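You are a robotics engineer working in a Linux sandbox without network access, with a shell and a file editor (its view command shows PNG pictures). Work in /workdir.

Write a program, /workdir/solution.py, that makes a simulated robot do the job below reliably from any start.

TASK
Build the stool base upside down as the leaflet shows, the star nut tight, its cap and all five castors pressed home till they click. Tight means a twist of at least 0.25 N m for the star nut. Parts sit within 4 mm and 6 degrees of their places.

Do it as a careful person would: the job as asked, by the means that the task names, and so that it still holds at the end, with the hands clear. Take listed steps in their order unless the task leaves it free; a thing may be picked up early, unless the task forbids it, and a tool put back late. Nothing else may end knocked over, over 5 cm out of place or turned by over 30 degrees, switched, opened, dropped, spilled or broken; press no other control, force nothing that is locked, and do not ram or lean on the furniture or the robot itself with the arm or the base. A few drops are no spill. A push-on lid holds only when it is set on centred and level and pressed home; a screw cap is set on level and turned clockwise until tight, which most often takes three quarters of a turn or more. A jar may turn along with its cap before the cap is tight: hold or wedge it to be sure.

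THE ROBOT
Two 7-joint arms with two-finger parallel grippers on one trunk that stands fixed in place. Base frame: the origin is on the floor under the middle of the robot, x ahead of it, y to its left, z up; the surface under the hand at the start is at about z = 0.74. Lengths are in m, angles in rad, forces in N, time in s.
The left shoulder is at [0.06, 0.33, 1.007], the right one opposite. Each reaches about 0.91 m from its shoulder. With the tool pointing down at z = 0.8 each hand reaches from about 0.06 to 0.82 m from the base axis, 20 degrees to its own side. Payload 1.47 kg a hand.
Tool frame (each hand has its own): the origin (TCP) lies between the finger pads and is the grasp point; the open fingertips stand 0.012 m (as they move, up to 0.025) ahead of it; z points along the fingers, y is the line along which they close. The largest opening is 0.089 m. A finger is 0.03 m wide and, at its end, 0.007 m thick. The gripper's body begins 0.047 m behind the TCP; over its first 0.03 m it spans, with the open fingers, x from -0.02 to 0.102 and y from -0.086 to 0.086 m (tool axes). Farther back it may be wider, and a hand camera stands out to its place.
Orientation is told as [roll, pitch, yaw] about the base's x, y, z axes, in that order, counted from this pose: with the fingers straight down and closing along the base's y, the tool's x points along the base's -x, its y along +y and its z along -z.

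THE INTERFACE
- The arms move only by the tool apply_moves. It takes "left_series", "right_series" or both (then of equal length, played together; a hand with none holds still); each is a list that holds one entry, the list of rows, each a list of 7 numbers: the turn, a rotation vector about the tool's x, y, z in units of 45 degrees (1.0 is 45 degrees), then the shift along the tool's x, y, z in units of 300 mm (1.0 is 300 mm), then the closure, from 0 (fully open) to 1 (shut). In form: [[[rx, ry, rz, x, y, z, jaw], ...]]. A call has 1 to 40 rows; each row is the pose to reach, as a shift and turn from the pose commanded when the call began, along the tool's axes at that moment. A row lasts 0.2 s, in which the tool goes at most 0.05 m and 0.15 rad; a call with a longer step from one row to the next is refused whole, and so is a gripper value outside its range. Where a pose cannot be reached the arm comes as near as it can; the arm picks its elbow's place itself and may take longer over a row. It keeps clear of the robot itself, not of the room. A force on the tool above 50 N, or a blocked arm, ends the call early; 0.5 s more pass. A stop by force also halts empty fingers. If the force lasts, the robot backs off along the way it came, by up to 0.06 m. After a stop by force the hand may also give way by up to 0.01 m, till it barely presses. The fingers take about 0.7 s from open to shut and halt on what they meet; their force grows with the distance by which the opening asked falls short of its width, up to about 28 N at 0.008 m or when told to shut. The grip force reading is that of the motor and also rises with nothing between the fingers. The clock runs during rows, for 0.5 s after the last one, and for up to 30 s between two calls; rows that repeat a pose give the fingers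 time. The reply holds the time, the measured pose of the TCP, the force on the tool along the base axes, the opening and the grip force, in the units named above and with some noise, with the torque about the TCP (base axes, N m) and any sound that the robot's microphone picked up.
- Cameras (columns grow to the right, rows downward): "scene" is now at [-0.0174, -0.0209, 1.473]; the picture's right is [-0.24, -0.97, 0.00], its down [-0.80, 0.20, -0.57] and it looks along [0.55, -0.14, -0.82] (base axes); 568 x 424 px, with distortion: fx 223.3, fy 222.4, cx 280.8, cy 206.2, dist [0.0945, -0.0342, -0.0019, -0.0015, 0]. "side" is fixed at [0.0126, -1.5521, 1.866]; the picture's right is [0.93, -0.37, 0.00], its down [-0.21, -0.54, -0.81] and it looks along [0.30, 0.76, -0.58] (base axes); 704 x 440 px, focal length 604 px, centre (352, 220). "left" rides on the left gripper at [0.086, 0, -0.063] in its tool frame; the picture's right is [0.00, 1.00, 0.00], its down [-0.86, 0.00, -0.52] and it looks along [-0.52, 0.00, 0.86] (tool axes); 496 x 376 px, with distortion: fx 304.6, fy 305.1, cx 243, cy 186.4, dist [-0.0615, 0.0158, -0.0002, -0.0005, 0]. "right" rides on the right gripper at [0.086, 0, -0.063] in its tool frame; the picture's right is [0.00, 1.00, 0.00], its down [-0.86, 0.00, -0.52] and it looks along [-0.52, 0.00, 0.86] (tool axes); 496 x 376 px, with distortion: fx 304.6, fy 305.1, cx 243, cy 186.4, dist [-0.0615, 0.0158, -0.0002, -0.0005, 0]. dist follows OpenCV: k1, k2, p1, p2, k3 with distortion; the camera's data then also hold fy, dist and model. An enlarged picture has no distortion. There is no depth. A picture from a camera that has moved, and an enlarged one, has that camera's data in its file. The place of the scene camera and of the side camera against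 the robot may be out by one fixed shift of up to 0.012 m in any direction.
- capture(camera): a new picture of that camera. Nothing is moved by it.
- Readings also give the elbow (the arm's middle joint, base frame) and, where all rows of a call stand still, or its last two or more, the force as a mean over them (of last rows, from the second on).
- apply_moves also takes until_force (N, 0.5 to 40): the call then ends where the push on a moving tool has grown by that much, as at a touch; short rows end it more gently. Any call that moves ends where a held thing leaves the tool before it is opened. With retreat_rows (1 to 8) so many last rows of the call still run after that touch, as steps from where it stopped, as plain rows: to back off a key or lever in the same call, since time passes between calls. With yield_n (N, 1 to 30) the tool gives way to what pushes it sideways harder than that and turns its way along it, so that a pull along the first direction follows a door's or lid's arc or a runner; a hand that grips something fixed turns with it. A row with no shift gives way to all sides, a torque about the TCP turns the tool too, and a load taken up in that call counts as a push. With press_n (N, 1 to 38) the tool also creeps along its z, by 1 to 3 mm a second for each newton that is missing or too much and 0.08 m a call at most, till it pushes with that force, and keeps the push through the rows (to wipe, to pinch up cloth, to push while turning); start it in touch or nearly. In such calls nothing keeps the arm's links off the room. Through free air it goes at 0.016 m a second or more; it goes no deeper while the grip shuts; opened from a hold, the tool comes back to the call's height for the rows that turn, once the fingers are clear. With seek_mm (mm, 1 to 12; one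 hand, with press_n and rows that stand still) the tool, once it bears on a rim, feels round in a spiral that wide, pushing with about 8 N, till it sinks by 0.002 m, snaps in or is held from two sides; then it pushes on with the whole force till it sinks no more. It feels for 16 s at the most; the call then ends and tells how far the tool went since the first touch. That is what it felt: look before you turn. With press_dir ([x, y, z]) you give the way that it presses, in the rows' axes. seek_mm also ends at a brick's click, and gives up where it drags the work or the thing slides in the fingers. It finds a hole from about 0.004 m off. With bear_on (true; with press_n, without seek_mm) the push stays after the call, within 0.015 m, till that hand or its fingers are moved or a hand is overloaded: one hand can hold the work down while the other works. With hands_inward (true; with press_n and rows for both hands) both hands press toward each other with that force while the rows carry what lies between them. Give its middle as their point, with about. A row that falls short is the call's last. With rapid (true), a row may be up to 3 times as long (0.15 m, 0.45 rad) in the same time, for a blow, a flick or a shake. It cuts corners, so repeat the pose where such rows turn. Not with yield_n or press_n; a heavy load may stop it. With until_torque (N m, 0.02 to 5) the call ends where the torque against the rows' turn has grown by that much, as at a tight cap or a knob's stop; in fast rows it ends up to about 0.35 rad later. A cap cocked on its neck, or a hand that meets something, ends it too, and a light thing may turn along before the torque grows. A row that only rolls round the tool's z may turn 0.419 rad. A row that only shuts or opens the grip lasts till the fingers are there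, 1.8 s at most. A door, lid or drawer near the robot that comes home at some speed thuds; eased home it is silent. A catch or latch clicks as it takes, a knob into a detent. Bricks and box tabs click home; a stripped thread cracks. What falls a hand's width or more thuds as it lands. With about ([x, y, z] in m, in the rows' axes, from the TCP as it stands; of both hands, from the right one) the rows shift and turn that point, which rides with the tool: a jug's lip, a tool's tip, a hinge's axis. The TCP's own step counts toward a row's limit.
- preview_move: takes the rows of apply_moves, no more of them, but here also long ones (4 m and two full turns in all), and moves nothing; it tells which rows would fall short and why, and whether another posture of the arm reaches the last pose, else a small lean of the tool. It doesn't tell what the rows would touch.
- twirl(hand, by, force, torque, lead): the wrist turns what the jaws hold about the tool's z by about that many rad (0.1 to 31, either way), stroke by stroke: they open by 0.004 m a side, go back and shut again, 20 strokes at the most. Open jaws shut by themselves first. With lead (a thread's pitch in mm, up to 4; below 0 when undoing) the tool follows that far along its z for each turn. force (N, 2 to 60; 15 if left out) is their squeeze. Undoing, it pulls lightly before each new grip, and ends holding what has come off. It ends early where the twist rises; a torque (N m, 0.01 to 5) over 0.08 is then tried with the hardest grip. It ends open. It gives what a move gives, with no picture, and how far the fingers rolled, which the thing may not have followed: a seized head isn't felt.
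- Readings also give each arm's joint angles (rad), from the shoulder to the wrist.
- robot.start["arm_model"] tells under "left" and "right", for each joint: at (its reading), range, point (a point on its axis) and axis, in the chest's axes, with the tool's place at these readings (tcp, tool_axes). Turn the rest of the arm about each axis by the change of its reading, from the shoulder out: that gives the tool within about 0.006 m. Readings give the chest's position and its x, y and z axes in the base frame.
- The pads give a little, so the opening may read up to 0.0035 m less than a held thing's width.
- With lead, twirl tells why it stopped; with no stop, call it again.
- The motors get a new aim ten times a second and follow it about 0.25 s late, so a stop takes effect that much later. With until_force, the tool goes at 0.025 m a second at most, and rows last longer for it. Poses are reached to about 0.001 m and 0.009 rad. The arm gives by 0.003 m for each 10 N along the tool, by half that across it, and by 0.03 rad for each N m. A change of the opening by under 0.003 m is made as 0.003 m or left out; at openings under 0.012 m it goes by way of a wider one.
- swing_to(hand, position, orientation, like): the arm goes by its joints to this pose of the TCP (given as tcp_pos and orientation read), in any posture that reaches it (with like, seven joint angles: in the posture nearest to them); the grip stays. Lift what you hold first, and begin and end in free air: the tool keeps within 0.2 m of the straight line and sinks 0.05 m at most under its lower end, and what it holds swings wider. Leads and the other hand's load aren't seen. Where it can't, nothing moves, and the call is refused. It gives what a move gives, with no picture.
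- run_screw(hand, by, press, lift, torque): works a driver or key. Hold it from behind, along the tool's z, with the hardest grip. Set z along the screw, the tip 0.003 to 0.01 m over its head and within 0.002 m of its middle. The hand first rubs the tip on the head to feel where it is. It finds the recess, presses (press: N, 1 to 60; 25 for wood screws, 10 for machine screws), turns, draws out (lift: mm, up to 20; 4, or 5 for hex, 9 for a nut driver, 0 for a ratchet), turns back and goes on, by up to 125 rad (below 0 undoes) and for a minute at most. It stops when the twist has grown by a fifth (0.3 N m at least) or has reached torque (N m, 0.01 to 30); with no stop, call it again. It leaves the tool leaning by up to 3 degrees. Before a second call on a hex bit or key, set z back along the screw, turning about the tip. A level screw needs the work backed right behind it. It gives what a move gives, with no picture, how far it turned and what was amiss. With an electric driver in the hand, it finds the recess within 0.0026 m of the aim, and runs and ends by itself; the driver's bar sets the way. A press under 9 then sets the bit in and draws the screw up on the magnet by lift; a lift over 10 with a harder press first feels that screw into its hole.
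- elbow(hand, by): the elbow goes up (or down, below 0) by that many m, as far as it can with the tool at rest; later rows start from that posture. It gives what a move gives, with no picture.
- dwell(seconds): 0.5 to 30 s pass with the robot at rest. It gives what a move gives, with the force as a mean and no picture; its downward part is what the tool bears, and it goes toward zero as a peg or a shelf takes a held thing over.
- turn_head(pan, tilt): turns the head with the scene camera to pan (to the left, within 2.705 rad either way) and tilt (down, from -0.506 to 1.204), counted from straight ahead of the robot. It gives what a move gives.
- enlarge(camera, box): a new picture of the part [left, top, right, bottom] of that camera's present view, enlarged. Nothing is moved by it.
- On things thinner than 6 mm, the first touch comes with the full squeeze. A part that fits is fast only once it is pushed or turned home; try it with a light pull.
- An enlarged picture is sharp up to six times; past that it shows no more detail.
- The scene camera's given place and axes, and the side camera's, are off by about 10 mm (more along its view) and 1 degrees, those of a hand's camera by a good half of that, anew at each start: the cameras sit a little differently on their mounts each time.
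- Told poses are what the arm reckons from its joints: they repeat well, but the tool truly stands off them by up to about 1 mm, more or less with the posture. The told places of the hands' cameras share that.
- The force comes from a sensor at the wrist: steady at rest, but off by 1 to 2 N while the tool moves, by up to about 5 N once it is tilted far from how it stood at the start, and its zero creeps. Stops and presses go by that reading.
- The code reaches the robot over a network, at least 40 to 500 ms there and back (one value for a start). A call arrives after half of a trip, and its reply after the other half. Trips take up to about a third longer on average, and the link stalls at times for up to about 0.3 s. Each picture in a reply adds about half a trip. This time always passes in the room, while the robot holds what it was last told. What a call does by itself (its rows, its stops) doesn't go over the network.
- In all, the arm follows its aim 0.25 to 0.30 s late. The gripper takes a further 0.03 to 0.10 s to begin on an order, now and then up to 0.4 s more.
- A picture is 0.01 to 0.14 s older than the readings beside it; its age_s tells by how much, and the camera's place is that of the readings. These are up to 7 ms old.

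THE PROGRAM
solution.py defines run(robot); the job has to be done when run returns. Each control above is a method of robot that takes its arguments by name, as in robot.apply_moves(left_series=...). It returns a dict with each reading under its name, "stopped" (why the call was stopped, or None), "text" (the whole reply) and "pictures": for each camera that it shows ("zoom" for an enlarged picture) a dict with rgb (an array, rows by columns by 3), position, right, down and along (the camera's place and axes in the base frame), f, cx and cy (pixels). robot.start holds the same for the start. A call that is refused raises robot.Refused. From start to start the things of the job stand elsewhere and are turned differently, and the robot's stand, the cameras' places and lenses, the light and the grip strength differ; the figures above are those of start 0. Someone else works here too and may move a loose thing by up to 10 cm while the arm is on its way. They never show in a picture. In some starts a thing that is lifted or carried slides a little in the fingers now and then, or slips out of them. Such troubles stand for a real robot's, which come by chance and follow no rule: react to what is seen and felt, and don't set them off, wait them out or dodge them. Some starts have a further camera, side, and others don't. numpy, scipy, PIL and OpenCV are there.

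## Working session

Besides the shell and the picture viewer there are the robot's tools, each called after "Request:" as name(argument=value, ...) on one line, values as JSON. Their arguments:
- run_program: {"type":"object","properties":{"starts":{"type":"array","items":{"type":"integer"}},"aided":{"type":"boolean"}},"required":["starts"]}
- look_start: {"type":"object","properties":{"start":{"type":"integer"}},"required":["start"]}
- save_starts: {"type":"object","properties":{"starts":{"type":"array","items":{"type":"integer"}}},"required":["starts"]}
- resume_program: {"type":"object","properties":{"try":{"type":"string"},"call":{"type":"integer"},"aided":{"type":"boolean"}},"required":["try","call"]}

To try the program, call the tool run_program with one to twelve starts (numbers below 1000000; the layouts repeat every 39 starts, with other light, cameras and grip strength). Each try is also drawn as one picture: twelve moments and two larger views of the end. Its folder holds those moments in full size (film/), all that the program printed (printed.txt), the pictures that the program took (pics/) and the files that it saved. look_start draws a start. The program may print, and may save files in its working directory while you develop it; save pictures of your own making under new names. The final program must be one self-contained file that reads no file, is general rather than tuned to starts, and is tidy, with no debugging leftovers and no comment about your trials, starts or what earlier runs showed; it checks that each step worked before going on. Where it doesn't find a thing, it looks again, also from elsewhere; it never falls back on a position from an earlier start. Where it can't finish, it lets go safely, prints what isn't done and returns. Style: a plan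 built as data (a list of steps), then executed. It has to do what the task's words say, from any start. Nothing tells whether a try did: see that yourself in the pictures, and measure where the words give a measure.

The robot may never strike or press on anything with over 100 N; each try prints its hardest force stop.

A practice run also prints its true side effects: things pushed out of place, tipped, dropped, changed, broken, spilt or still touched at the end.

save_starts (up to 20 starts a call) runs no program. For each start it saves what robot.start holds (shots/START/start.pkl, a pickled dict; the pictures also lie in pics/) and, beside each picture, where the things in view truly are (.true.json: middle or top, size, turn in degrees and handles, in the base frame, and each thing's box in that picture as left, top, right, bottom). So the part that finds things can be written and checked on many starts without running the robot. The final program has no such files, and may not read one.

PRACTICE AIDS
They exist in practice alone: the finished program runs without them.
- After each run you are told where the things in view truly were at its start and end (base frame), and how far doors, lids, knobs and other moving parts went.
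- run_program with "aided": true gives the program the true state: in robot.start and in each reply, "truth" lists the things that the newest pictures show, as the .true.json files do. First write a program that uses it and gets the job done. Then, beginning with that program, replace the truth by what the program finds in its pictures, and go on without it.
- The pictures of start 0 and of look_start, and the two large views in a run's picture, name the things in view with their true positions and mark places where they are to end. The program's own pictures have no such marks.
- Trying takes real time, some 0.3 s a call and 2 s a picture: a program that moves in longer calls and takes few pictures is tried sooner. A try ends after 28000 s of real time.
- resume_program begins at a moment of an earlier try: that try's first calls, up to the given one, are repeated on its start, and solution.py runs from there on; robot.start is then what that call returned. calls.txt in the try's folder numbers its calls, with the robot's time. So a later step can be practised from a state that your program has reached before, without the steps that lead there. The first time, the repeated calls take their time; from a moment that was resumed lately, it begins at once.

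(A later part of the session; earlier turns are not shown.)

Request:
run_program(starts=[274,276,277,280,281,282,285,286,288,289,290,292])

```text
start 274: the program ran to its end; ended at 1018 s after 443 calls; force stops 0; side effects: none; picture: runs/026_start274/film.png
truly, at the start (base frame, m): base hub middle [0.456, -0.099, 0.778], turned 88.0 degrees; base leg middle [0.367, 0.12, 0.759], turned -78.0 degrees; base leg middle [0.285, 0.228, 0.759], turned -79.0 degrees; base leg middle [0.468, 0.083, 0.759], turned -94.0 degrees; base leg middle [0.617, -0.096, 0.759], turned -59.0 degrees; base leg middle [0.503, 0.331, 0.759], turned -106.0 degrees; clamp plate middle [0.646, -0.533, 0.747], turned -169.0 degrees; hub washer middle [0.629, 0.138, 0.759], turned -100.0 degrees; star nut middle [0.783, 0.27, 0.747], turned -146.0 degrees; thread cap middle [0.535, 0.018, 0.746], turned 83.0 degrees; grey castor middle [0.36, -0.323, 0.764], turned -108.0 degrees; grey castor middle [0.476, -0.28, 0.764], turned 29.0 degrees; grey castor middle [0.579, -0.279, 0.764], turned 58.0 degrees; grey castor middle [0.309, -0.1, 0.764], turned -92.0 degrees; grey castor middle [0.499, -0.379, 0.764], turned -36.0 degrees; castor block middle [0.401, -0.489, 0.754], turned -96.0 degrees
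truly, at the end (base frame, m): base hub middle [0.46, -0.083, 0.778], turned 88.0 degrees; base leg middle [0.576, -0.048, 0.759], turned 16.0 degrees; base leg middle [0.348, -0.039, 0.759], turned 160.0 degrees; base leg middle [0.464, 0.039, 0.759], turned 89.0 degrees; base leg middle [0.386, -0.175, 0.759], turned -128.0 degrees; base leg middle [0.527, -0.181, 0.759], turned -56.0 degrees; clamp plate middle [0.507, -0.12, 0.784], turned 139.0 degrees; hub washer middle [0.629, 0.138, 0.759], turned -100.0 degrees; star nut middle [0.783, 0.27, 0.747], turned -146.0 degrees; thread cap middle [0.535, 0.018, 0.746], turned 83.0 degrees; grey castor middle [0.36, -0.323, 0.764], turned -108.0 degrees; grey castor middle [0.476, -0.28, 0.764], turned 29.0 degrees; grey castor middle [0.579, -0.279, 0.764], turned 58.0 degrees; grey castor middle [0.298, -0.128, 0.764], turned -93.0 degrees; grey castor middle [0.499, -0.379, 0.764], turned -36.0 degrees; castor block middle [0.401, -0.489, 0.754], turned -96.0 degrees
drop the five legs into the hub: test: let go of the leg
lay the clamp plate over the stud: test: let go of the plate
lay the clamp plate over the stud: no plate was found
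lay the clamp plate over the stud: no plate was found
lay the clamp plate over the stud: no plate was found
lay the clamp plate over the stud: no plate was found
lay the clamp plate over the stud: no plate was found
lay the clamp plate over the stud: the plate is no longer where it was
lay the clamp plate over the stud: no plate was found
not done: lay the clamp plate over the stud; lay the washer on the plate; set the star nut on the stud; screw the star nut tight; press the cap home; press the five castors home

start 276: the program ran to its end; ended at 1753 s after 841 calls; force stops 0; side effects: none; picture: runs/026_start276/film.png
truly, at the start (base frame, m): base hub middle [0.527, 0.017, 0.778], turned -76.0 degrees; base leg middle [0.372, 0.35, 0.759], turned -93.0 degrees; base leg middle [0.448, 0.158, 0.759], turned -176.0 degrees; base leg middle [0.426, 0.385, 0.759], turned 88.0 degrees; base leg middle [0.849, 0.425, 0.759], turned 84.0 degrees; base leg middle [0.612, 0.403, 0.759], turned 110.0 degrees; clamp plate middle [0.729, -0.33, 0.747], turned 82.0 degrees; hub washer middle [0.707, 0.236, 0.759], turned -102.0 degrees; star nut middle [0.626, 0.181, 0.747], turned -103.0 degrees; thread cap middle [0.702, 0.479, 0.746], turned 116.0 degrees; grey castor middle [0.602, -0.165, 0.764], turned -84.0 degrees; grey castor middle [0.43, -0.46, 0.764], turned 30.0 degrees; grey castor middle [0.66, 0.056, 0.764], turned 157.0 degrees; grey castor middle [0.418, -0.102, 0.764], turned 91.0 degrees; grey castor middle [0.658, -0.468, 0.764], turned -38.0 degrees; peg board middle [0.72, 0.299, 0.752], turned -102.0 degrees
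truly, at the end (base frame, m): base hub middle [0.533, 0.068, 0.778], turned 143.0 degrees; base leg middle [0.434, 0.0, 0.759], turned -145.0 degrees; base leg middle [0.436, 0.142, 0.759], turned 143.0 degrees; base leg middle [0.567, -0.044, 0.759], turned -73.0 degrees; base leg middle [0.651, 0.069, 0.759], turned -1.0 degrees; base leg middle [0.569, 0.184, 0.759], turned 72.0 degrees; clamp plate middle [0.532, 0.07, 0.785], turned 28.0 degrees; hub washer middle [0.586, 0.123, 0.741], turned -110.0 degrees; star nut middle [0.645, 0.228, 0.747], turned -90.0 degrees; thread cap middle [0.702, 0.479, 0.746], turned 116.0 degrees; grey castor middle [0.602, -0.165, 0.764], turned -84.0 degrees; grey castor middle [0.43, -0.46, 0.764], turned 30.0 degrees; grey castor middle [0.517, 0.546, 0.764], turned -89.0 degrees; grey castor middle [0.418, -0.102, 0.764], turned 91.0 degrees; grey castor middle [0.658, -0.468, 0.764], turned -38.0 degrees; castor block middle [0.496, -0.325, 0.754], turned -90.0 degrees
find the parts: the hub was not seen well enough to calibrate on
drop the five legs into the hub: test: let go of the leg
drop the five legs into the hub: test: let go of the leg
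lay the clamp plate over the stud: test: let go of the plate
lay the washer on the plate: test: let go of the washer
lay the washer on the plate: the washer slipped out of the fingers
lay the washer on the plate: test: let go of the nut
lay the washer on the plate: the washer slipped out of the fingers
lay the washer on the plate: test: let go of the nut
lay the washer on the plate: there is no way to take hold of the washer
lay the washer on the plate: there is no way to take hold of the washer
lay the washer on the plate: there is no way to take hold of the washer
lay the washer on the plate: there is no way to take hold of the washer
lay the washer on the plate: there is no way to take hold of the washer
lay the washer on the plate: there is no way to take hold of the washer
not done: lay the washer on the plate; set the star nut on the stud; screw the star nut tight; press the cap home; press the five castors home

start 277: the program ran to its end; ended at 1380 s after 659 calls; force stops 0; side effects: none; picture: runs/026_start277/film.png
truly, at the start (base frame, m): base hub middle [0.649, -0.004, 0.778], turned 42.0 degrees; base leg middle [0.387, 0.389, 0.759], turned -100.0 degrees; base leg middle [0.446, 0.095, 0.759], turned 7.0 degrees; base leg middle [0.484, 0.368, 0.759], turned -82.0 degrees; base leg middle [0.559, 0.264, 0.759], turned 89.0 degrees; base leg middle [0.615, 0.336, 0.759], turned -88.0 degrees; clamp plate middle [0.673, -0.459, 0.747], turned 145.0 degrees; hub washer middle [0.694, 0.255, 0.759], turned -89.0 degrees; star nut middle [0.799, 0.321, 0.747], turned -65.0 degrees; thread cap middle [0.685, 0.172, 0.746], turned -98.0 degrees; grey castor middle [0.44, -0.077, 0.764], turned 54.0 degrees; grey castor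 middle [0.519, -0.524, 0.764], turned 121.0 degrees; grey castor middle [0.483, -0.244, 0.764], turned -84.0 degrees; grey castor middle [0.361, -0.171, 0.764], turned -75.0 degrees; grey castor middle [0.575, -0.215, 0.764], turned -15.0 degrees; castor block middle [0.446, -0.375, 0.754], turned -90.0 degrees
truly, at the end (base frame, m): base hub middle [0.521, 0.022, 0.778], turned -93.0 degrees; base leg middle [0.634, -0.023, 0.759], turned -21.0 degrees; base leg middle [0.455, 0.12, 0.759], turned 123.0 degrees; base leg middle [0.516, -0.101, 0.759], turned -92.0 degrees; base leg middle [0.597, 0.113, 0.759], turned 51.0 degrees; base leg middle [0.406, -0.012, 0.759], turned -165.0 degrees; clamp plate middle [0.521, 0.019, 0.785], turned 177.0 degrees; hub washer middle [0.569, 0.017, 0.783], turned -83.0 degrees; star nut middle [0.799, 0.321, 0.747], turned -65.0 degrees; grey castor middle [0.44, -0.077, 0.764], turned 54.0 degrees; grey castor middle [0.519, -0.524, 0.764], turned 121.0 degrees; grey castor middle [0.483, -0.244, 0.764], turned -84.0 degrees; grey castor middle [0.361, -0.171, 0.764], turned -75.0 degrees; grey castor middle [0.575, -0.215, 0.764], turned -15.0 degrees; castor block middle [0.446, -0.375, 0.754], turned -90.0 degrees
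drop the five legs into the hub: the leg slipped out of the fingers
drop the five legs into the hub: test: let go of the leg
drop the five legs into the hub: test: let go of the leg
drop the five legs into the hub: the leg slipped out of the fingers
lay the washer on the plate: test: let go of the washer
lay the washer on the plate: test: let go of the washer
lay the washer on the plate: the washer slipped out of the fingers
lay the washer on the plate: no washer was found
lay the washer on the plate: no washer was found
lay the washer on the plate: no washer was found
lay the washer on the plate: no washer was found
lay the washer on the plate: no washer was found
not done: lay the washer on the plate; set the star nut on the stud; screw the star nut tight; press the cap home; press the five castors home

start 280: the program ran to its end; ended at 3837 s after 1358 calls; force stops 0; side effects: sb leg4 was dropped, not set down; sb plate was dropped, not set down; sb castor4 was dropped, not set down; picture: runs/026_start280/film.png
truly, at the start (base frame, m): base hub middle [0.542, -0.097, 0.778], turned 4.0 degrees; base leg middle [0.35, 0.325, 0.759], turned 87.0 degrees; base leg middle [0.45, 0.235, 0.759], turned 89.0 degrees; base leg middle [0.549, 0.335, 0.759], turned 122.0 degrees; base leg middle [0.48, 0.094, 0.759], turned -9.0 degrees; base leg middle [0.432, 0.019, 0.759], turned -177.0 degrees; clamp plate middle [0.828, -0.391, 0.747], turned 24.0 degrees; hub washer middle [0.672, 0.136, 0.759], turned -98.0 degrees; star nut middle [0.684, 0.027, 0.747], turned -158.0 degrees; thread cap middle [0.57, 0.162, 0.746], turned -18.0 degrees; grey castor middle [0.563, -0.234, 0.764], turned -146.0 degrees; grey castor middle [0.416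, -0.224, 0.764], turned -11.0 degrees; grey castor middle [0.397, -0.092, 0.764], turned -61.0 degrees; grey castor middle [0.638, -0.452, 0.764], turned 28.0 degrees; grey castor middle [0.662, -0.301, 0.764], turned 6.0 degrees; castor block middle [0.446, -0.425, 0.754], turned -90.0 degrees
truly, at the end (base frame, m): base hub middle [0.483, 0.067, 0.778], turned 73.0 degrees; base leg middle [0.388, -0.002, 0.759], turned -143.0 degrees; base leg middle [0.386, 0.139, 0.759], turned 144.0 degrees; base leg middle [0.518, 0.184, 0.759], turned 73.0 degrees; base leg middle [0.522, -0.044, 0.759], turned -72.0 degrees; base leg middle [0.603, 0.072, 0.759], turned 1.0 degrees; clamp plate middle [0.484, 0.069, 0.785], turned 112.0 degrees; hub washer middle [0.484, 0.07, 0.792], turned 39.0 degrees; star nut middle [0.484, 0.069, 0.801], turned 169.0 degrees; thread cap middle [0.484, 0.069, 0.815], turned -121.0 degrees; grey castor middle [0.561, -0.118, 0.789], turned -7.0 degrees; grey castor middle [0.539, 0.272, 0.789], turned 93.0 degrees; grey castor middle [-1.599, 0.22, 0.774], turned 25.0 degrees; grey castor middle [0.803, -0.707, 0.757], turned 83.0 degrees; grey castor middle [0.328, -0.063, 0.789], turned -87.0 degrees; castor block middle [0.446, -0.426, 0.754], turned -90.0 degrees
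find the parts: the hub was not seen well enough to calibrate on
drop the five legs into the hub: test: let go of the leg
drop the five legs into the hub: test: let go of the leg
drop the five legs into the hub: the leg is no longer where it was
drop the five legs into the hub: the leg is no longer where it was
drop the five legs into the hub: the leg slipped out of the fingers
lay the clamp plate over the stud: test: let go of the plate
lay the washer on the plate: test: let go of the washer
set the star nut on the stud: test: let go of the nut
press the five castors home: test: let go of the castor
press the five castors home: test: let go of the castor
press the five castors home: the castor slipped out of the fingers
press the five castors home: the castor is not where it was seen
press the five castors home: the castor is not where it was seen
press the five castors home: the castor is not where it was seen
press the five castors home: the castor is not where it was seen
press the five castors home: the castor is not where it was seen
press the five castors home: the castor is not where it was seen
not done: press the five castors home

start 281: the program ran to its end; ended at 1988 s after 858 calls; force stops 0; side effects: none; picture: runs/026_start281/film.png
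truly, at the start (base frame, m): base hub middle [0.559, 0.015, 0.778], turned -113.0 degrees; base leg middle [0.391, 0.383, 0.759], turned 93.0 degrees; base leg middle [0.471, 0.421, 0.759], turned 81.0 degrees; base leg middle [0.586, 0.477, 0.759], turned 94.0 degrees; base leg middle [0.687, 0.169, 0.759], turned -99.0 degrees; base leg middle [0.51, 0.162, 0.759], turned 0.0 degrees; clamp plate middle [0.684, -0.413, 0.747], turned -173.0 degrees; hub washer middle [0.754, 0.371, 0.759], turned -85.0 degrees; star nut middle [0.665, 0.333, 0.747], turned 176.0 degrees; thread cap middle [0.758, 0.131, 0.746], turned -139.0 degrees; grey castor middle [0.488, -0.448, 0.764], turned -155.0 degrees; grey castor middle [0.688, -0.132, 0.764], turned 65.0 degrees; grey castor middle [0.405, -0.097, 0.764], turned 89.0 degrees; grey castor middle [0.731, 0.004, 0.764], turned 78.0 degrees; grey castor middle [0.759, -0.124, 0.764], turned -175.0 degrees; castor block middle [0.496, -0.275, 0.754], turned -90.0 degrees
truly, at the end (base frame, m): base hub middle [0.538, 0.049, 0.778], turned 0.0 degrees; base leg middle [0.578, 0.164, 0.759], turned 72.0 degrees; base leg middle [0.577, -0.065, 0.759], turned -73.0 degrees; base leg middle [0.66, 0.05, 0.759], turned 0.0 degrees; base leg middle [0.443, 0.12, 0.759], turned 144.0 degrees; base leg middle [0.444, -0.021, 0.759], turned -144.0 degrees; clamp plate middle [0.541, 0.049, 0.785], turned 110.0 degrees; star nut middle [0.541, 0.049, 0.801], turned 153.0 degrees; thread cap middle [0.541, 0.049, 0.815], turned -79.0 degrees; grey castor middle [0.587, -0.147, 0.789], turned -140.0 degrees; grey castor middle [0.72, 0.05, 0.789], turned 180.0 degrees; grey castor middle [0.38, -0.081, 0.789], turned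 -100.0 degrees; grey castor middle [0.368, 0.158, 0.789], turned -161.0 degrees; grey castor middle [0.593, 0.222, 0.789], turned -120.0 degrees
drop the five legs into the hub: the leg is no longer where it was
lay the clamp plate over the stud: test: let go of the plate
lay the clamp plate over the stud: test: let go of the plate
lay the washer on the plate: test: let go of the washer
lay the washer on the plate: test: let go of the washer
set the star nut on the stud: test: let go of the nut
set the star nut on the stud: test: let go of the nut
all steps are done

start 282: the program ran to its end; ended at 1738 s after 696 calls; force stops 1, the hardest at 50 N; side effects: sb washer on the floor; picture: runs/026_start282/film.png
truly, at the start (base frame, m): base hub middle [0.406, -0.061, 0.778], turned -179.0 degrees; base leg middle [0.342, 0.336, 0.759], turned 86.0 degrees; base leg middle [0.474, 0.451, 0.759], turned -128.0 degrees; base leg middle [0.609, 0.412, 0.759], turned 87.0 degrees; base leg middle [0.795, 0.294, 0.759], turned 95.0 degrees; base leg middle [0.573, 0.09, 0.759], turned -179.0 degrees; clamp plate middle [0.6, -0.051, 0.747], turned 61.0 degrees; hub washer middle [0.677, 0.3, 0.759], turned -96.0 degrees; star nut middle [0.626, 0.194, 0.747], turned -164.0 degrees; thread cap middle [0.486, 0.187, 0.746], turned -110.0 degrees; grey castor middle [0.377, -0.477, 0.764], turned -18.0 degrees; grey castor middle [0.698, -0.349, 0.764], turned 20.0 degrees; grey castor middle [0.447, -0.18, 0.764], turned 68.0 degrees; grey castor middle [0.506, -0.493, 0.764], turned -20.0 degrees; grey castor middle [0.596, -0.28, 0.764], turned -39.0 degrees; peg board middle [0.684, 0.365, 0.752], turned -96.0 degrees
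truly, at the end (base frame, m): base hub middle [0.48, 0.007, 0.778], turned 72.0 degrees; base leg middle [0.517, -0.105, 0.759], turned -72.0 degrees; base leg middle [0.6, 0.008, 0.759], turned 0.0 degrees; base leg middle [0.384, 0.08, 0.759], turned 144.0 degrees; base leg middle [0.383, -0.061, 0.759], turned -144.0 degrees; base leg middle [0.519, 0.123, 0.759], turned 71.0 degrees; clamp plate middle [0.48, 0.01, 0.785], turned -19.0 degrees; hub washer middle [-3.825, 0.865, 0.001], turned 24.0 degrees; star nut middle [0.626, 0.194, 0.747], turned -164.0 degrees; thread cap middle [0.486, 0.187, 0.746], turned -110.0 degrees; grey castor middle [0.377, -0.477, 0.764], turned -18.0 degrees; grey castor middle [0.698, -0.349, 0.764], turned 20.0 degrees; grey castor middle [0.447, -0.18, 0.764], turned 68.0 degrees; grey castor middle [0.506, -0.493, 0.764], turned -20.0 degrees; grey castor middle [0.596, -0.28, 0.764], turned -39.0 degrees; castor block middle [0.446, -0.325, 0.754], turned -90.0 degrees
drop the five legs into the hub: test: let go of the leg
drop the five legs into the hub: test: let go of the leg
lay the washer on the plate: the fingers met something on their way down to the washer
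lay the washer on the plate: test: let go of the washer
lay the washer on the plate: test: let go of the washer
lay the washer on the plate: the fingers did not close on the washer
lay the washer on the plate: the washer slipped out of the fingers
lay the washer on the plate: no washer was found
lay the washer on the plate: no washer was found
lay the washer on the plate: no washer was found
lay the washer on the plate: no washer was found
lay the washer on the plate: no washer was found
lay the washer on the plate: no washer was found
not done: lay the washer on the plate; set the star nut on the stud; screw the star nut tight; press the cap home; press the five castors home

start 285: the program ran to its end; ended at 1729 s after 742 calls; force stops 0; side effects: none; picture: runs/026_start285/film.png
truly, at the start (base frame, m): base hub middle [0.488, 0.065, 0.778], turned -18.0 degrees; base leg middle [0.516, 0.253, 0.759], turned -7.0 degrees; base leg middle [0.43, 0.415, 0.759], turned 85.0 degrees; base leg middle [0.542, 0.445, 0.759], turned 91.0 degrees; base leg middle [0.491, 0.443, 0.759], turned 89.0 degrees; base leg middle [0.32, 0.421, 0.759], turned 94.0 degrees; clamp plate middle [0.662, -0.262, 0.747], turned 119.0 degrees; hub washer middle [0.621, 0.379, 0.759], turned -92.0 degrees; star nut middle [0.724, 0.4, 0.747], turned 109.0 degrees; thread cap middle [0.66, 0.311, 0.746], turned -122.0 degrees; grey castor middle [0.455, -0.161, 0.764], turned 92.0 degrees; grey castor middle [0.409, -0.407, 0.764], turned -105.0 degrees; grey castor middle [0.629, -0.001, 0.764], turned 72.0 degrees; grey castor middle [0.487, -0.062, 0.764], turned -94.0 degrees; grey castor middle [0.332, 0.041, 0.764], turned 20.0 degrees; peg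 board middle [0.623, 0.444, 0.752], turned -92.0 degrees
truly, at the end (base frame, m): base hub middle [0.355, 0.226, 0.778], turned -149.0 degrees; base leg middle [0.401, 0.335, 0.759], turned 66.0 degrees; base leg middle [0.473, 0.215, 0.759], turned -5.0 degrees; base leg middle [0.263, 0.305, 0.759], turned 138.0 degrees; base leg middle [0.251, 0.162, 0.759], turned -148.0 degrees; base leg middle [0.379, 0.108, 0.759], turned -78.0 degrees; clamp plate middle [0.354, 0.225, 0.785], turned -113.0 degrees; hub washer middle [0.353, 0.225, 0.792], turned -101.0 degrees; star nut middle [0.353, 0.225, 0.801], turned -47.0 degrees; thread cap middle [0.353, 0.225, 0.815], turned 59.0 degrees; grey castor middle [0.501, 0.413, 0.764], turned -29.0 degrees; grey castor middle [0.379, 0.037, 0.789], turned 174.0 degrees; grey castor middle [0.629, -0.001, 0.764], turned 72.0 degrees; grey castor middle [0.188, 0.107, 0.789], turned -86.0 degrees; grey castor middle [0.556, 0.221, 0.789], turned 55.0 degrees; tilt mechanism middle [0.439, -0.815, 0.789], turned -90.0 degrees
lay the clamp plate over the stud: test: let go of the plate
press the cap home: test: let go of the cap
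press the five castors home: a leg is not where it was fitted
press the five castors home: the base was not found again
press the five castors home: the base was not found again
press the five castors home: the base was not found again
press the five castors home: the base was not found again
press the five castors home: the base was not found again
press the five castors home: the base was not found again
press the five castors home: the base was not found again
not done: press the five castors home

start 286: the program ran to its end; ended at 1068 s after 510 calls; force stops 0; side effects: none; picture: runs/026_start286/film.png
truly, at the start (base frame, m): base hub middle [0.451, 0.041, 0.778], turned 154.0 degrees; base leg middle [0.35, 0.227, 0.759], turned 95.0 degrees; base leg middle [0.42, 0.383, 0.759], turned 89.0 degrees; base leg middle [0.489, 0.375, 0.759], turned 91.0 degrees; base leg middle [0.58, 0.321, 0.759], turned 103.0 degrees; base leg middle [0.604, 0.052, 0.759], turned -120.0 degrees; clamp plate middle [0.621, -0.127, 0.747], turned -123.0 degrees; hub washer middle [0.71, 0.235, 0.759], turned -89.0 degrees; star nut middle [0.738, 0.47, 0.747], turned -61.0 degrees; thread cap middle [0.783, 0.345, 0.746], turned 17.0 degrees; grey castor middle [0.373, -0.446, 0.764], turned -135.0 degrees; grey castor middle [0.484, -0.177, 0.764], turned 119.0 degrees; grey castor middle [0.633, -0.431, 0.764], turned -123.0 degrees; grey castor middle [0.367, -0.161, 0.764], turned -92.0 degrees; grey castor middle [0.651, -0.324, 0.764], turned 158.0 degrees; castor block middle [0.446, -0.325, 0.754], turned -90.0 degrees
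truly, at the end (base frame, m): base hub middle [0.483, 0.039, 0.778], turned 144.0 degrees; base leg middle [0.516, -0.075, 0.759], turned -74.0 degrees; base leg middle [0.383, -0.028, 0.759], turned -146.0 degrees; base leg middle [0.602, 0.04, 0.759], turned 0.0 degrees; base leg middle [0.384, 0.111, 0.759], turned 144.0 degrees; base leg middle [0.519, 0.155, 0.759], turned 72.0 degrees; clamp plate middle [0.534, 0.001, 0.784], turned 174.0 degrees; hub washer middle [0.71, 0.235, 0.759], turned -89.0 degrees; star nut middle [0.738, 0.47, 0.747], turned -61.0 degrees; thread cap middle [0.783, 0.345, 0.746], turned 17.0 degrees; grey castor middle [0.373, -0.446, 0.764], turned -135.0 degrees; grey castor middle [0.484, -0.177, 0.764], turned 119.0 degrees; grey castor middle [0.633, -0.431, 0.764], turned -123.0 degrees; grey castor middle [0.367, -0.161, 0.764], turned -92.0 degrees; grey castor middle [0.651, -0.324, 0.764], turned 158.0 degrees; castor block middle [0.446, -0.325, 0.754], turned -90.0 degrees
drop the five legs into the hub: test: let go of the leg
drop the five legs into the hub: test: let go of the leg
lay the clamp plate over the stud: test: let go of the plate
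lay the clamp plate over the stud: test: let go of the plate
lay the clamp plate over the stud: no plate was found
lay the clamp plate over the stud: no plate was found
lay the clamp plate over the stud: no plate was found
lay the clamp plate over the stud: no plate was found
lay the clamp plate over the stud: no plate was found
lay the clamp plate over the stud: no plate was found
not done: lay the clamp plate over the stud; lay the washer on the plate; set the star nut on the stud; screw the star nut tight; press the cap home; press the five castors home

start 288: the program ran to its end; ended at 1442 s after 590 calls; force stops 0; side effects: none; picture: runs/026_start288/film.png
truly, at the start (base frame, m): base hub middle [0.543, 0.074, 0.778], turned 38.0 degrees; base leg middle [0.388, 0.43, 0.759], turned 92.0 degrees; base leg middle [0.499, 0.454, 0.759], turned -66.0 degrees; base leg middle [0.471, 0.237, 0.759], turned -14.0 degrees; base leg middle [0.596, 0.399, 0.759], turned 94.0 degrees; base leg middle [0.66, 0.423, 0.759], turned 94.0 degrees; clamp plate middle [0.685, -0.307, 0.747], turned -92.0 degrees; hub washer middle [0.751, 0.371, 0.759], turned -92.0 degrees; star nut middle [0.749, 0.085, 0.747], turned 81.0 degrees; thread cap middle [0.71, 0.235, 0.746], turned 156.0 degrees; grey castor middle [0.701, -0.118, 0.764], turned -67.0 degrees; grey castor middle [0.509, -0.116, 0.764], turned -140.0 degrees; grey castor middle [0.525, -0.414, 0.764], turned 56.0 degrees; grey castor middle [0.699, -0.022, 0.764], turned -59.0 degrees; grey castor middle [0.813, -0.233, 0.764], turned -123.0 degrees; castor block middle [0.489, -0.282, 0.754], turned -81.0 degrees
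truly, at the end (base frame, m): base hub middle [0.53, 0.042, 0.778], turned -72.0 degrees; base leg middle [0.569, -0.074, 0.759], turned -71.0 degrees; base leg middle [0.567, 0.154, 0.759], turned 72.0 degrees; base leg middle [0.434, -0.032, 0.759], turned -143.0 degrees; base leg middle [0.651, 0.04, 0.759], turned 0.0 degrees; base leg middle [0.433, 0.11, 0.759], turned 145.0 degrees; clamp plate middle [0.531, 0.039, 0.785], turned 167.0 degrees; hub washer middle [0.575, 0.044, 0.783], turned -108.0 degrees; star nut middle [0.749, 0.085, 0.747], turned 81.0 degrees; thread cap middle [0.71, 0.235, 0.746], turned 156.0 degrees; grey castor middle [0.701, -0.118, 0.764], turned -67.0 degrees; grey castor middle [0.509, -0.116, 0.764], turned -140.0 degrees; grey castor middle [0.525, -0.414, 0.764], turned 56.0 degrees; grey castor middle [0.699, -0.022, 0.764], turned -59.0 degrees; grey castor middle [0.813, -0.233, 0.764], turned -123.0 degrees
drop the five legs into the hub: the leg is no longer where it was
drop the five legs into the hub: test: let go of the leg
lay the washer on the plate: test: let go of the washer
lay the washer on the plate: no washer was found
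lay the washer on the plate: the cap is no longer where it was
lay the washer on the plate: no washer was found
lay the washer on the plate: no washer was found
lay the washer on the plate: the cap is no longer where it was
lay the washer on the plate: no washer was found
lay the washer on the plate: the washer slipped out of the fingers
not done: lay the washer on the plate; set the star nut on the stud; screw the star nut tight; press the cap home; press the five castors home

start 289: the program ran to its end; ended at 3844 s after 2076 calls; force stops 0; side effects: none; picture: runs/026_start289/film.png
truly, at the start (base frame, m): base hub middle [0.558, -0.065, 0.778], turned -135.0 degrees; base leg middle [0.521, 0.09, 0.759], turned 9.0 degrees; base leg middle [0.477, 0.225, 0.759], turned -122.0 degrees; base leg middle [0.585, 0.255, 0.759], turned 95.0 degrees; base leg middle [0.694, 0.225, 0.759], turned -69.0 degrees; base leg middle [0.811, 0.384, 0.759], turned -1.0 degrees; clamp plate middle [0.683, -0.236, 0.747], turned -159.0 degrees; hub washer middle [0.829, 0.172, 0.759], turned -83.0 degrees; star nut middle [0.696, -0.043, 0.747], turned 112.0 degrees; thread cap middle [0.738, 0.037, 0.746], turned 19.0 degrees; grey castor middle [0.711, -0.41, 0.764], turned 117.0 degrees; grey castor middle [0.72, -0.549, 0.764], turned 6.0 degrees; grey castor middle [0.523, -0.227, 0.764], turned 107.0 degrees; grey castor middle [0.451, -0.561, 0.764], turned -24.0 degrees; grey castor middle [0.589, -0.59, 0.764], turned -113.0 degrees; castor block middle [0.546, -0.425, 0.754], turned -90.0 degrees
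truly, at the end (base frame, m): 
set the hub where the base has room: the leg slipped out of the fingers
lay the clamp plate over the stud: the plate slipped out of the fingers
lay the clamp plate over the stud: test: let go of the plate
lay the clamp plate over the stud: there is no way to take hold of the plate
set the star nut on the stud: test: let go of the nut
set the star nut on the stud: the nut slipped out of the fingers
set the star nut on the stud: the nut slipped out of the fingers
set the star nut on the stud: the nut slipped out of the fingers
set the star nut on the stud: the nut slipped out of the fingers
set the star nut on the stud: the nut slipped out of the fingers
set the star nut on the stud: the nut slipped out of the fingers
set the star nut on the stud: the nut slipped out of the fingers
set the star nut on the stud: the nut slipped out of the fingers
set the star nut on the stud: the nut slipped out of the fingers
not done: set the star nut on the stud; screw the star nut tight; press the cap home; press the five castors home

start 290: the program ran to its end; ended at 2138 s after 1005 calls; force stops 1, the hardest at 50 N; side effects: none; picture: runs/026_start290/film.png
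truly, at the start (base frame, m): base hub middle [0.671, -0.13, 0.778], turned -12.0 degrees; base leg middle [0.34, 0.311, 0.759], turned 96.0 degrees; base leg middle [0.391, 0.079, 0.759], turned -98.0 degrees; base leg middle [0.465, 0.309, 0.759], turned 88.0 degrees; base leg middle [0.563, 0.085, 0.759], turned -77.0 degrees; base leg middle [0.791, 0.25, 0.759], turned -99.0 degrees; clamp plate middle [0.667, -0.373, 0.747], turned -34.0 degrees; hub washer middle [0.652, 0.153, 0.759], turned -97.0 degrees; star nut middle [0.604, 0.365, 0.747], turned 170.0 degrees; thread cap middle [0.685, 0.368, 0.746], turned -26.0 degrees; grey castor middle [0.364, -0.225, 0.764], turned -103.0 degrees; grey castor middle [0.45, -0.199, 0.764], turned -178.0 degrees; grey castor middle [0.487, -0.548, 0.764], turned 24.0 degrees; grey castor middle [0.346, -0.067, 0.764], turned -2.0 degrees; grey castor middle [0.46, -0.079, 0.764], turned -166.0 degrees; castor block middle [0.446, -0.375, 0.754], turned -90.0 degrees
truly, at the end (base frame, m): base hub middle [0.488, -0.041, 0.778], turned 4.0 degrees; base leg middle [0.536, -0.151, 0.759], turned -68.0 degrees; base leg middle [0.61, -0.031, 0.759], turned 4.0 degrees; base leg middle [0.388, 0.023, 0.759], turned 148.0 degrees; base leg middle [0.519, 0.076, 0.759], turned 76.0 degrees; base leg middle [0.399, -0.119, 0.759], turned -139.0 degrees; clamp plate middle [0.49, -0.04, 0.785], turned -11.0 degrees; hub washer middle [0.446, 0.019, 0.755], turned -82.0 degrees; star nut middle [0.604, 0.365, 0.747], turned 170.0 degrees; thread cap middle [0.627, 0.385, 0.746], turned 13.0 degrees; grey castor middle [0.364, -0.225, 0.764], turned -103.0 degrees; grey castor middle [0.45, -0.199, 0.764], turned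 -178.0 degrees; grey castor middle [0.487, -0.548, 0.764], turned 24.0 degrees; grey castor middle [0.346, -0.067, 0.764], turned -2.0 degrees; grey castor middle [0.416, 0.48, 0.764], turned -59.0 degrees; castor block middle [0.446, -0.375, 0.754], turned -90.0 degrees
set the hub where the base has room: test: let go of the hub
drop the five legs into the hub: test: let go of the leg
drop the five legs into the hub: test: let go of the leg
drop the five legs into the hub: the leg is no longer where it was
lay the washer on the plate: test: let go of the washer
lay the washer on the plate: the fingers did not close on the washer
lay the washer on the plate: the washer slipped out of the fingers
lay the washer on the plate: the washer slipped out of the fingers
lay the washer on the plate: the washer slipped out of the fingers
lay the washer on the plate: the washer slipped out of the fingers
lay the washer on the plate: the washer slipped out of the fingers
lay the washer on the plate: the washer slipped out of the fingers
lay the washer on the plate: the washer slipped out of the fingers
lay the washer on the plate: the fingers did not close on the washer
lay the washer on the plate: the washer slipped out of the fingers
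lay the washer on the plate: the washer slipped out of the fingers
lay the washer on the plate: no washer was found
lay the washer on the plate: no washer was found
not done: lay the washer on the plate; set the star nut on the stud; screw the star nut tight; press the cap home; press the five castors home

start 292: the program ran to its end; ended at 1743 s after 712 calls; force stops 0; side effects: none; picture: runs/026_start292/film.png
truly, at the start (base frame, m): base hub middle [0.625, 0.022, 0.778], turned 138.0 degrees; base leg middle [0.458, 0.075, 0.759], turned 78.0 degrees; base leg middle [0.507, 0.305, 0.759], turned 167.0 degrees; base leg middle [0.511, 0.436, 0.759], turned 158.0 degrees; base leg middle [0.642, 0.279, 0.759], turned -85.0 degrees; base leg middle [0.709, 0.334, 0.759], turned 90.0 degrees; clamp plate middle [0.745, -0.158, 0.747], turned 88.0 degrees; hub washer middle [0.816, 0.313, 0.759], turned -87.0 degrees; star nut middle [0.762, -0.008, 0.747], turned 61.0 degrees; thread cap middle [0.825, 0.136, 0.746], turned -88.0 degrees; grey castor middle [0.511, -0.199, 0.764], turned -98.0 degrees; grey castor middle [0.585, -0.122, 0.764], turned 107.0 degrees; grey castor middle [0.654, -0.305, 0.779], turned -152.0 degrees; grey castor middle [0.467, -0.099, 0.764], turned 73.0 degrees; grey castor middle [0.689, -0.501, 0.764], turned -175.0 degrees; castor block middle [0.546, -0.325, 0.754], turned -90.0 degrees
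truly, at the end (base frame, m): base hub middle [0.589, 0.05, 0.778], turned 2.0 degrees; base leg middle [0.491, 0.116, 0.759], turned 147.0 degrees; base leg middle [0.497, -0.024, 0.759], turned -142.0 degrees; base leg middle [0.711, 0.057, 0.759], turned 4.0 degrees; base leg middle [0.622, 0.166, 0.759], turned 76.0 degrees; base leg middle [0.633, -0.062, 0.759], turned -69.0 degrees; clamp plate middle [0.591, 0.05, 0.785], turned 56.0 degrees; hub washer middle [0.682, 0.23, 0.741], turned -48.0 degrees; star nut middle [0.762, -0.008, 0.747], turned 61.0 degrees; thread cap middle [0.825, 0.136, 0.746], turned -88.0 degrees; grey castor middle [0.511, -0.199, 0.764], turned -98.0 degrees; grey castor middle [0.585, -0.122, 0.764], turned 107.0 degrees; grey castor middle [0.654, -0.305, 0.779], turned -152.0 degrees; grey castor middle [0.467, -0.099, 0.764], turned 73.0 degrees; grey castor middle [0.689, -0.501, 0.764], turned -175.0 degrees
drop the five legs into the hub: test: let go of the leg
drop the five legs into the hub: test: let go of the leg
lay the clamp plate over the stud: test: let go of the plate
lay the washer on the plate: test: let go of the washer
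lay the washer on the plate: the washer slipped out of the fingers
lay the washer on the plate: the fingers did not close on the washer
lay the washer on the plate: the fingers did not close on the washer
lay the washer on the plate: the fingers did not close on the washer
lay the washer on the plate: there is no way to take hold of the washer
lay the washer on the plate: there is no way to take hold of the washer
lay the washer on the plate: there is no way to take hold of the washer
not done: lay the washer on the plate; set the star nut on the stud; screw the star nut tight; press the cap home; press the five castors home
```

```bash
cd /workdir/dev; ls; wc -l src/*; ls /workdir/runs | tail -30
```

```text
a1.png
a2.png
a3.png
a4.png
a5.png
base0.py
build.py
dv.py
e1.py
e2.py
e3.py
e4.py
e5.py
e6.py
ed.py
exp1.py
exp2.py
exp3.py
exp4.py
exp5.py
exp_lib.py
lg.py
m.png
m1.png
m2.png
meas.py
meas1.pkl
meas2.py
mont.py
p1.py
p2.py
p3.py
presses.pkl
rect.py
sh.py
src
src_old2
src_old3
src_old4
src_old5
src_old6
src_old7
src_old8
t.log
t.py
t2.py
t_68.py
t_a.py
t_cap.py
t_comp.py
t_comp2.py
t_cost.py
t_drag.py
t_exam.py
t_exam2.py
t_exam3.py
t_fit.py
t_flip.py
t_load.py
t_loadstat.py
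t_m.py
t_m2.py
t_mount.py
t_press.py
t_ref.py
t_side.py
t_side2.py
t_side3.py
truth.py
x_castor.py
x_drag.py
x_stress.py
x_swing.py
   127 src/10_head.py
    83 src/15_debug.py
   191 src/20_shapes.py
   234 src/30_vision.py
   325 src/35_bench.py
    83 src/40_arms.py
   282 src/45_hands.py
   344 src/50_plan.py
   272 src/60_seeing.py
   186 src/70_handling.py
   275 src/80_steps.py
    80 src/90_run.py
  2482 total
023_start259
023_start263
023_start265
024_start170
024_start234
024_start265
025_start234
025_start265
025_start275
025_start278
025_start279
025_start283
025_start287
025_start291
025_start297
025_start302
025_start308
025_start309
026_start274
026_start276
026_start277
026_start280
026_start281
026_start282
026_start285
026_start286
026_start288
026_start289
026_start290
026_start292
```

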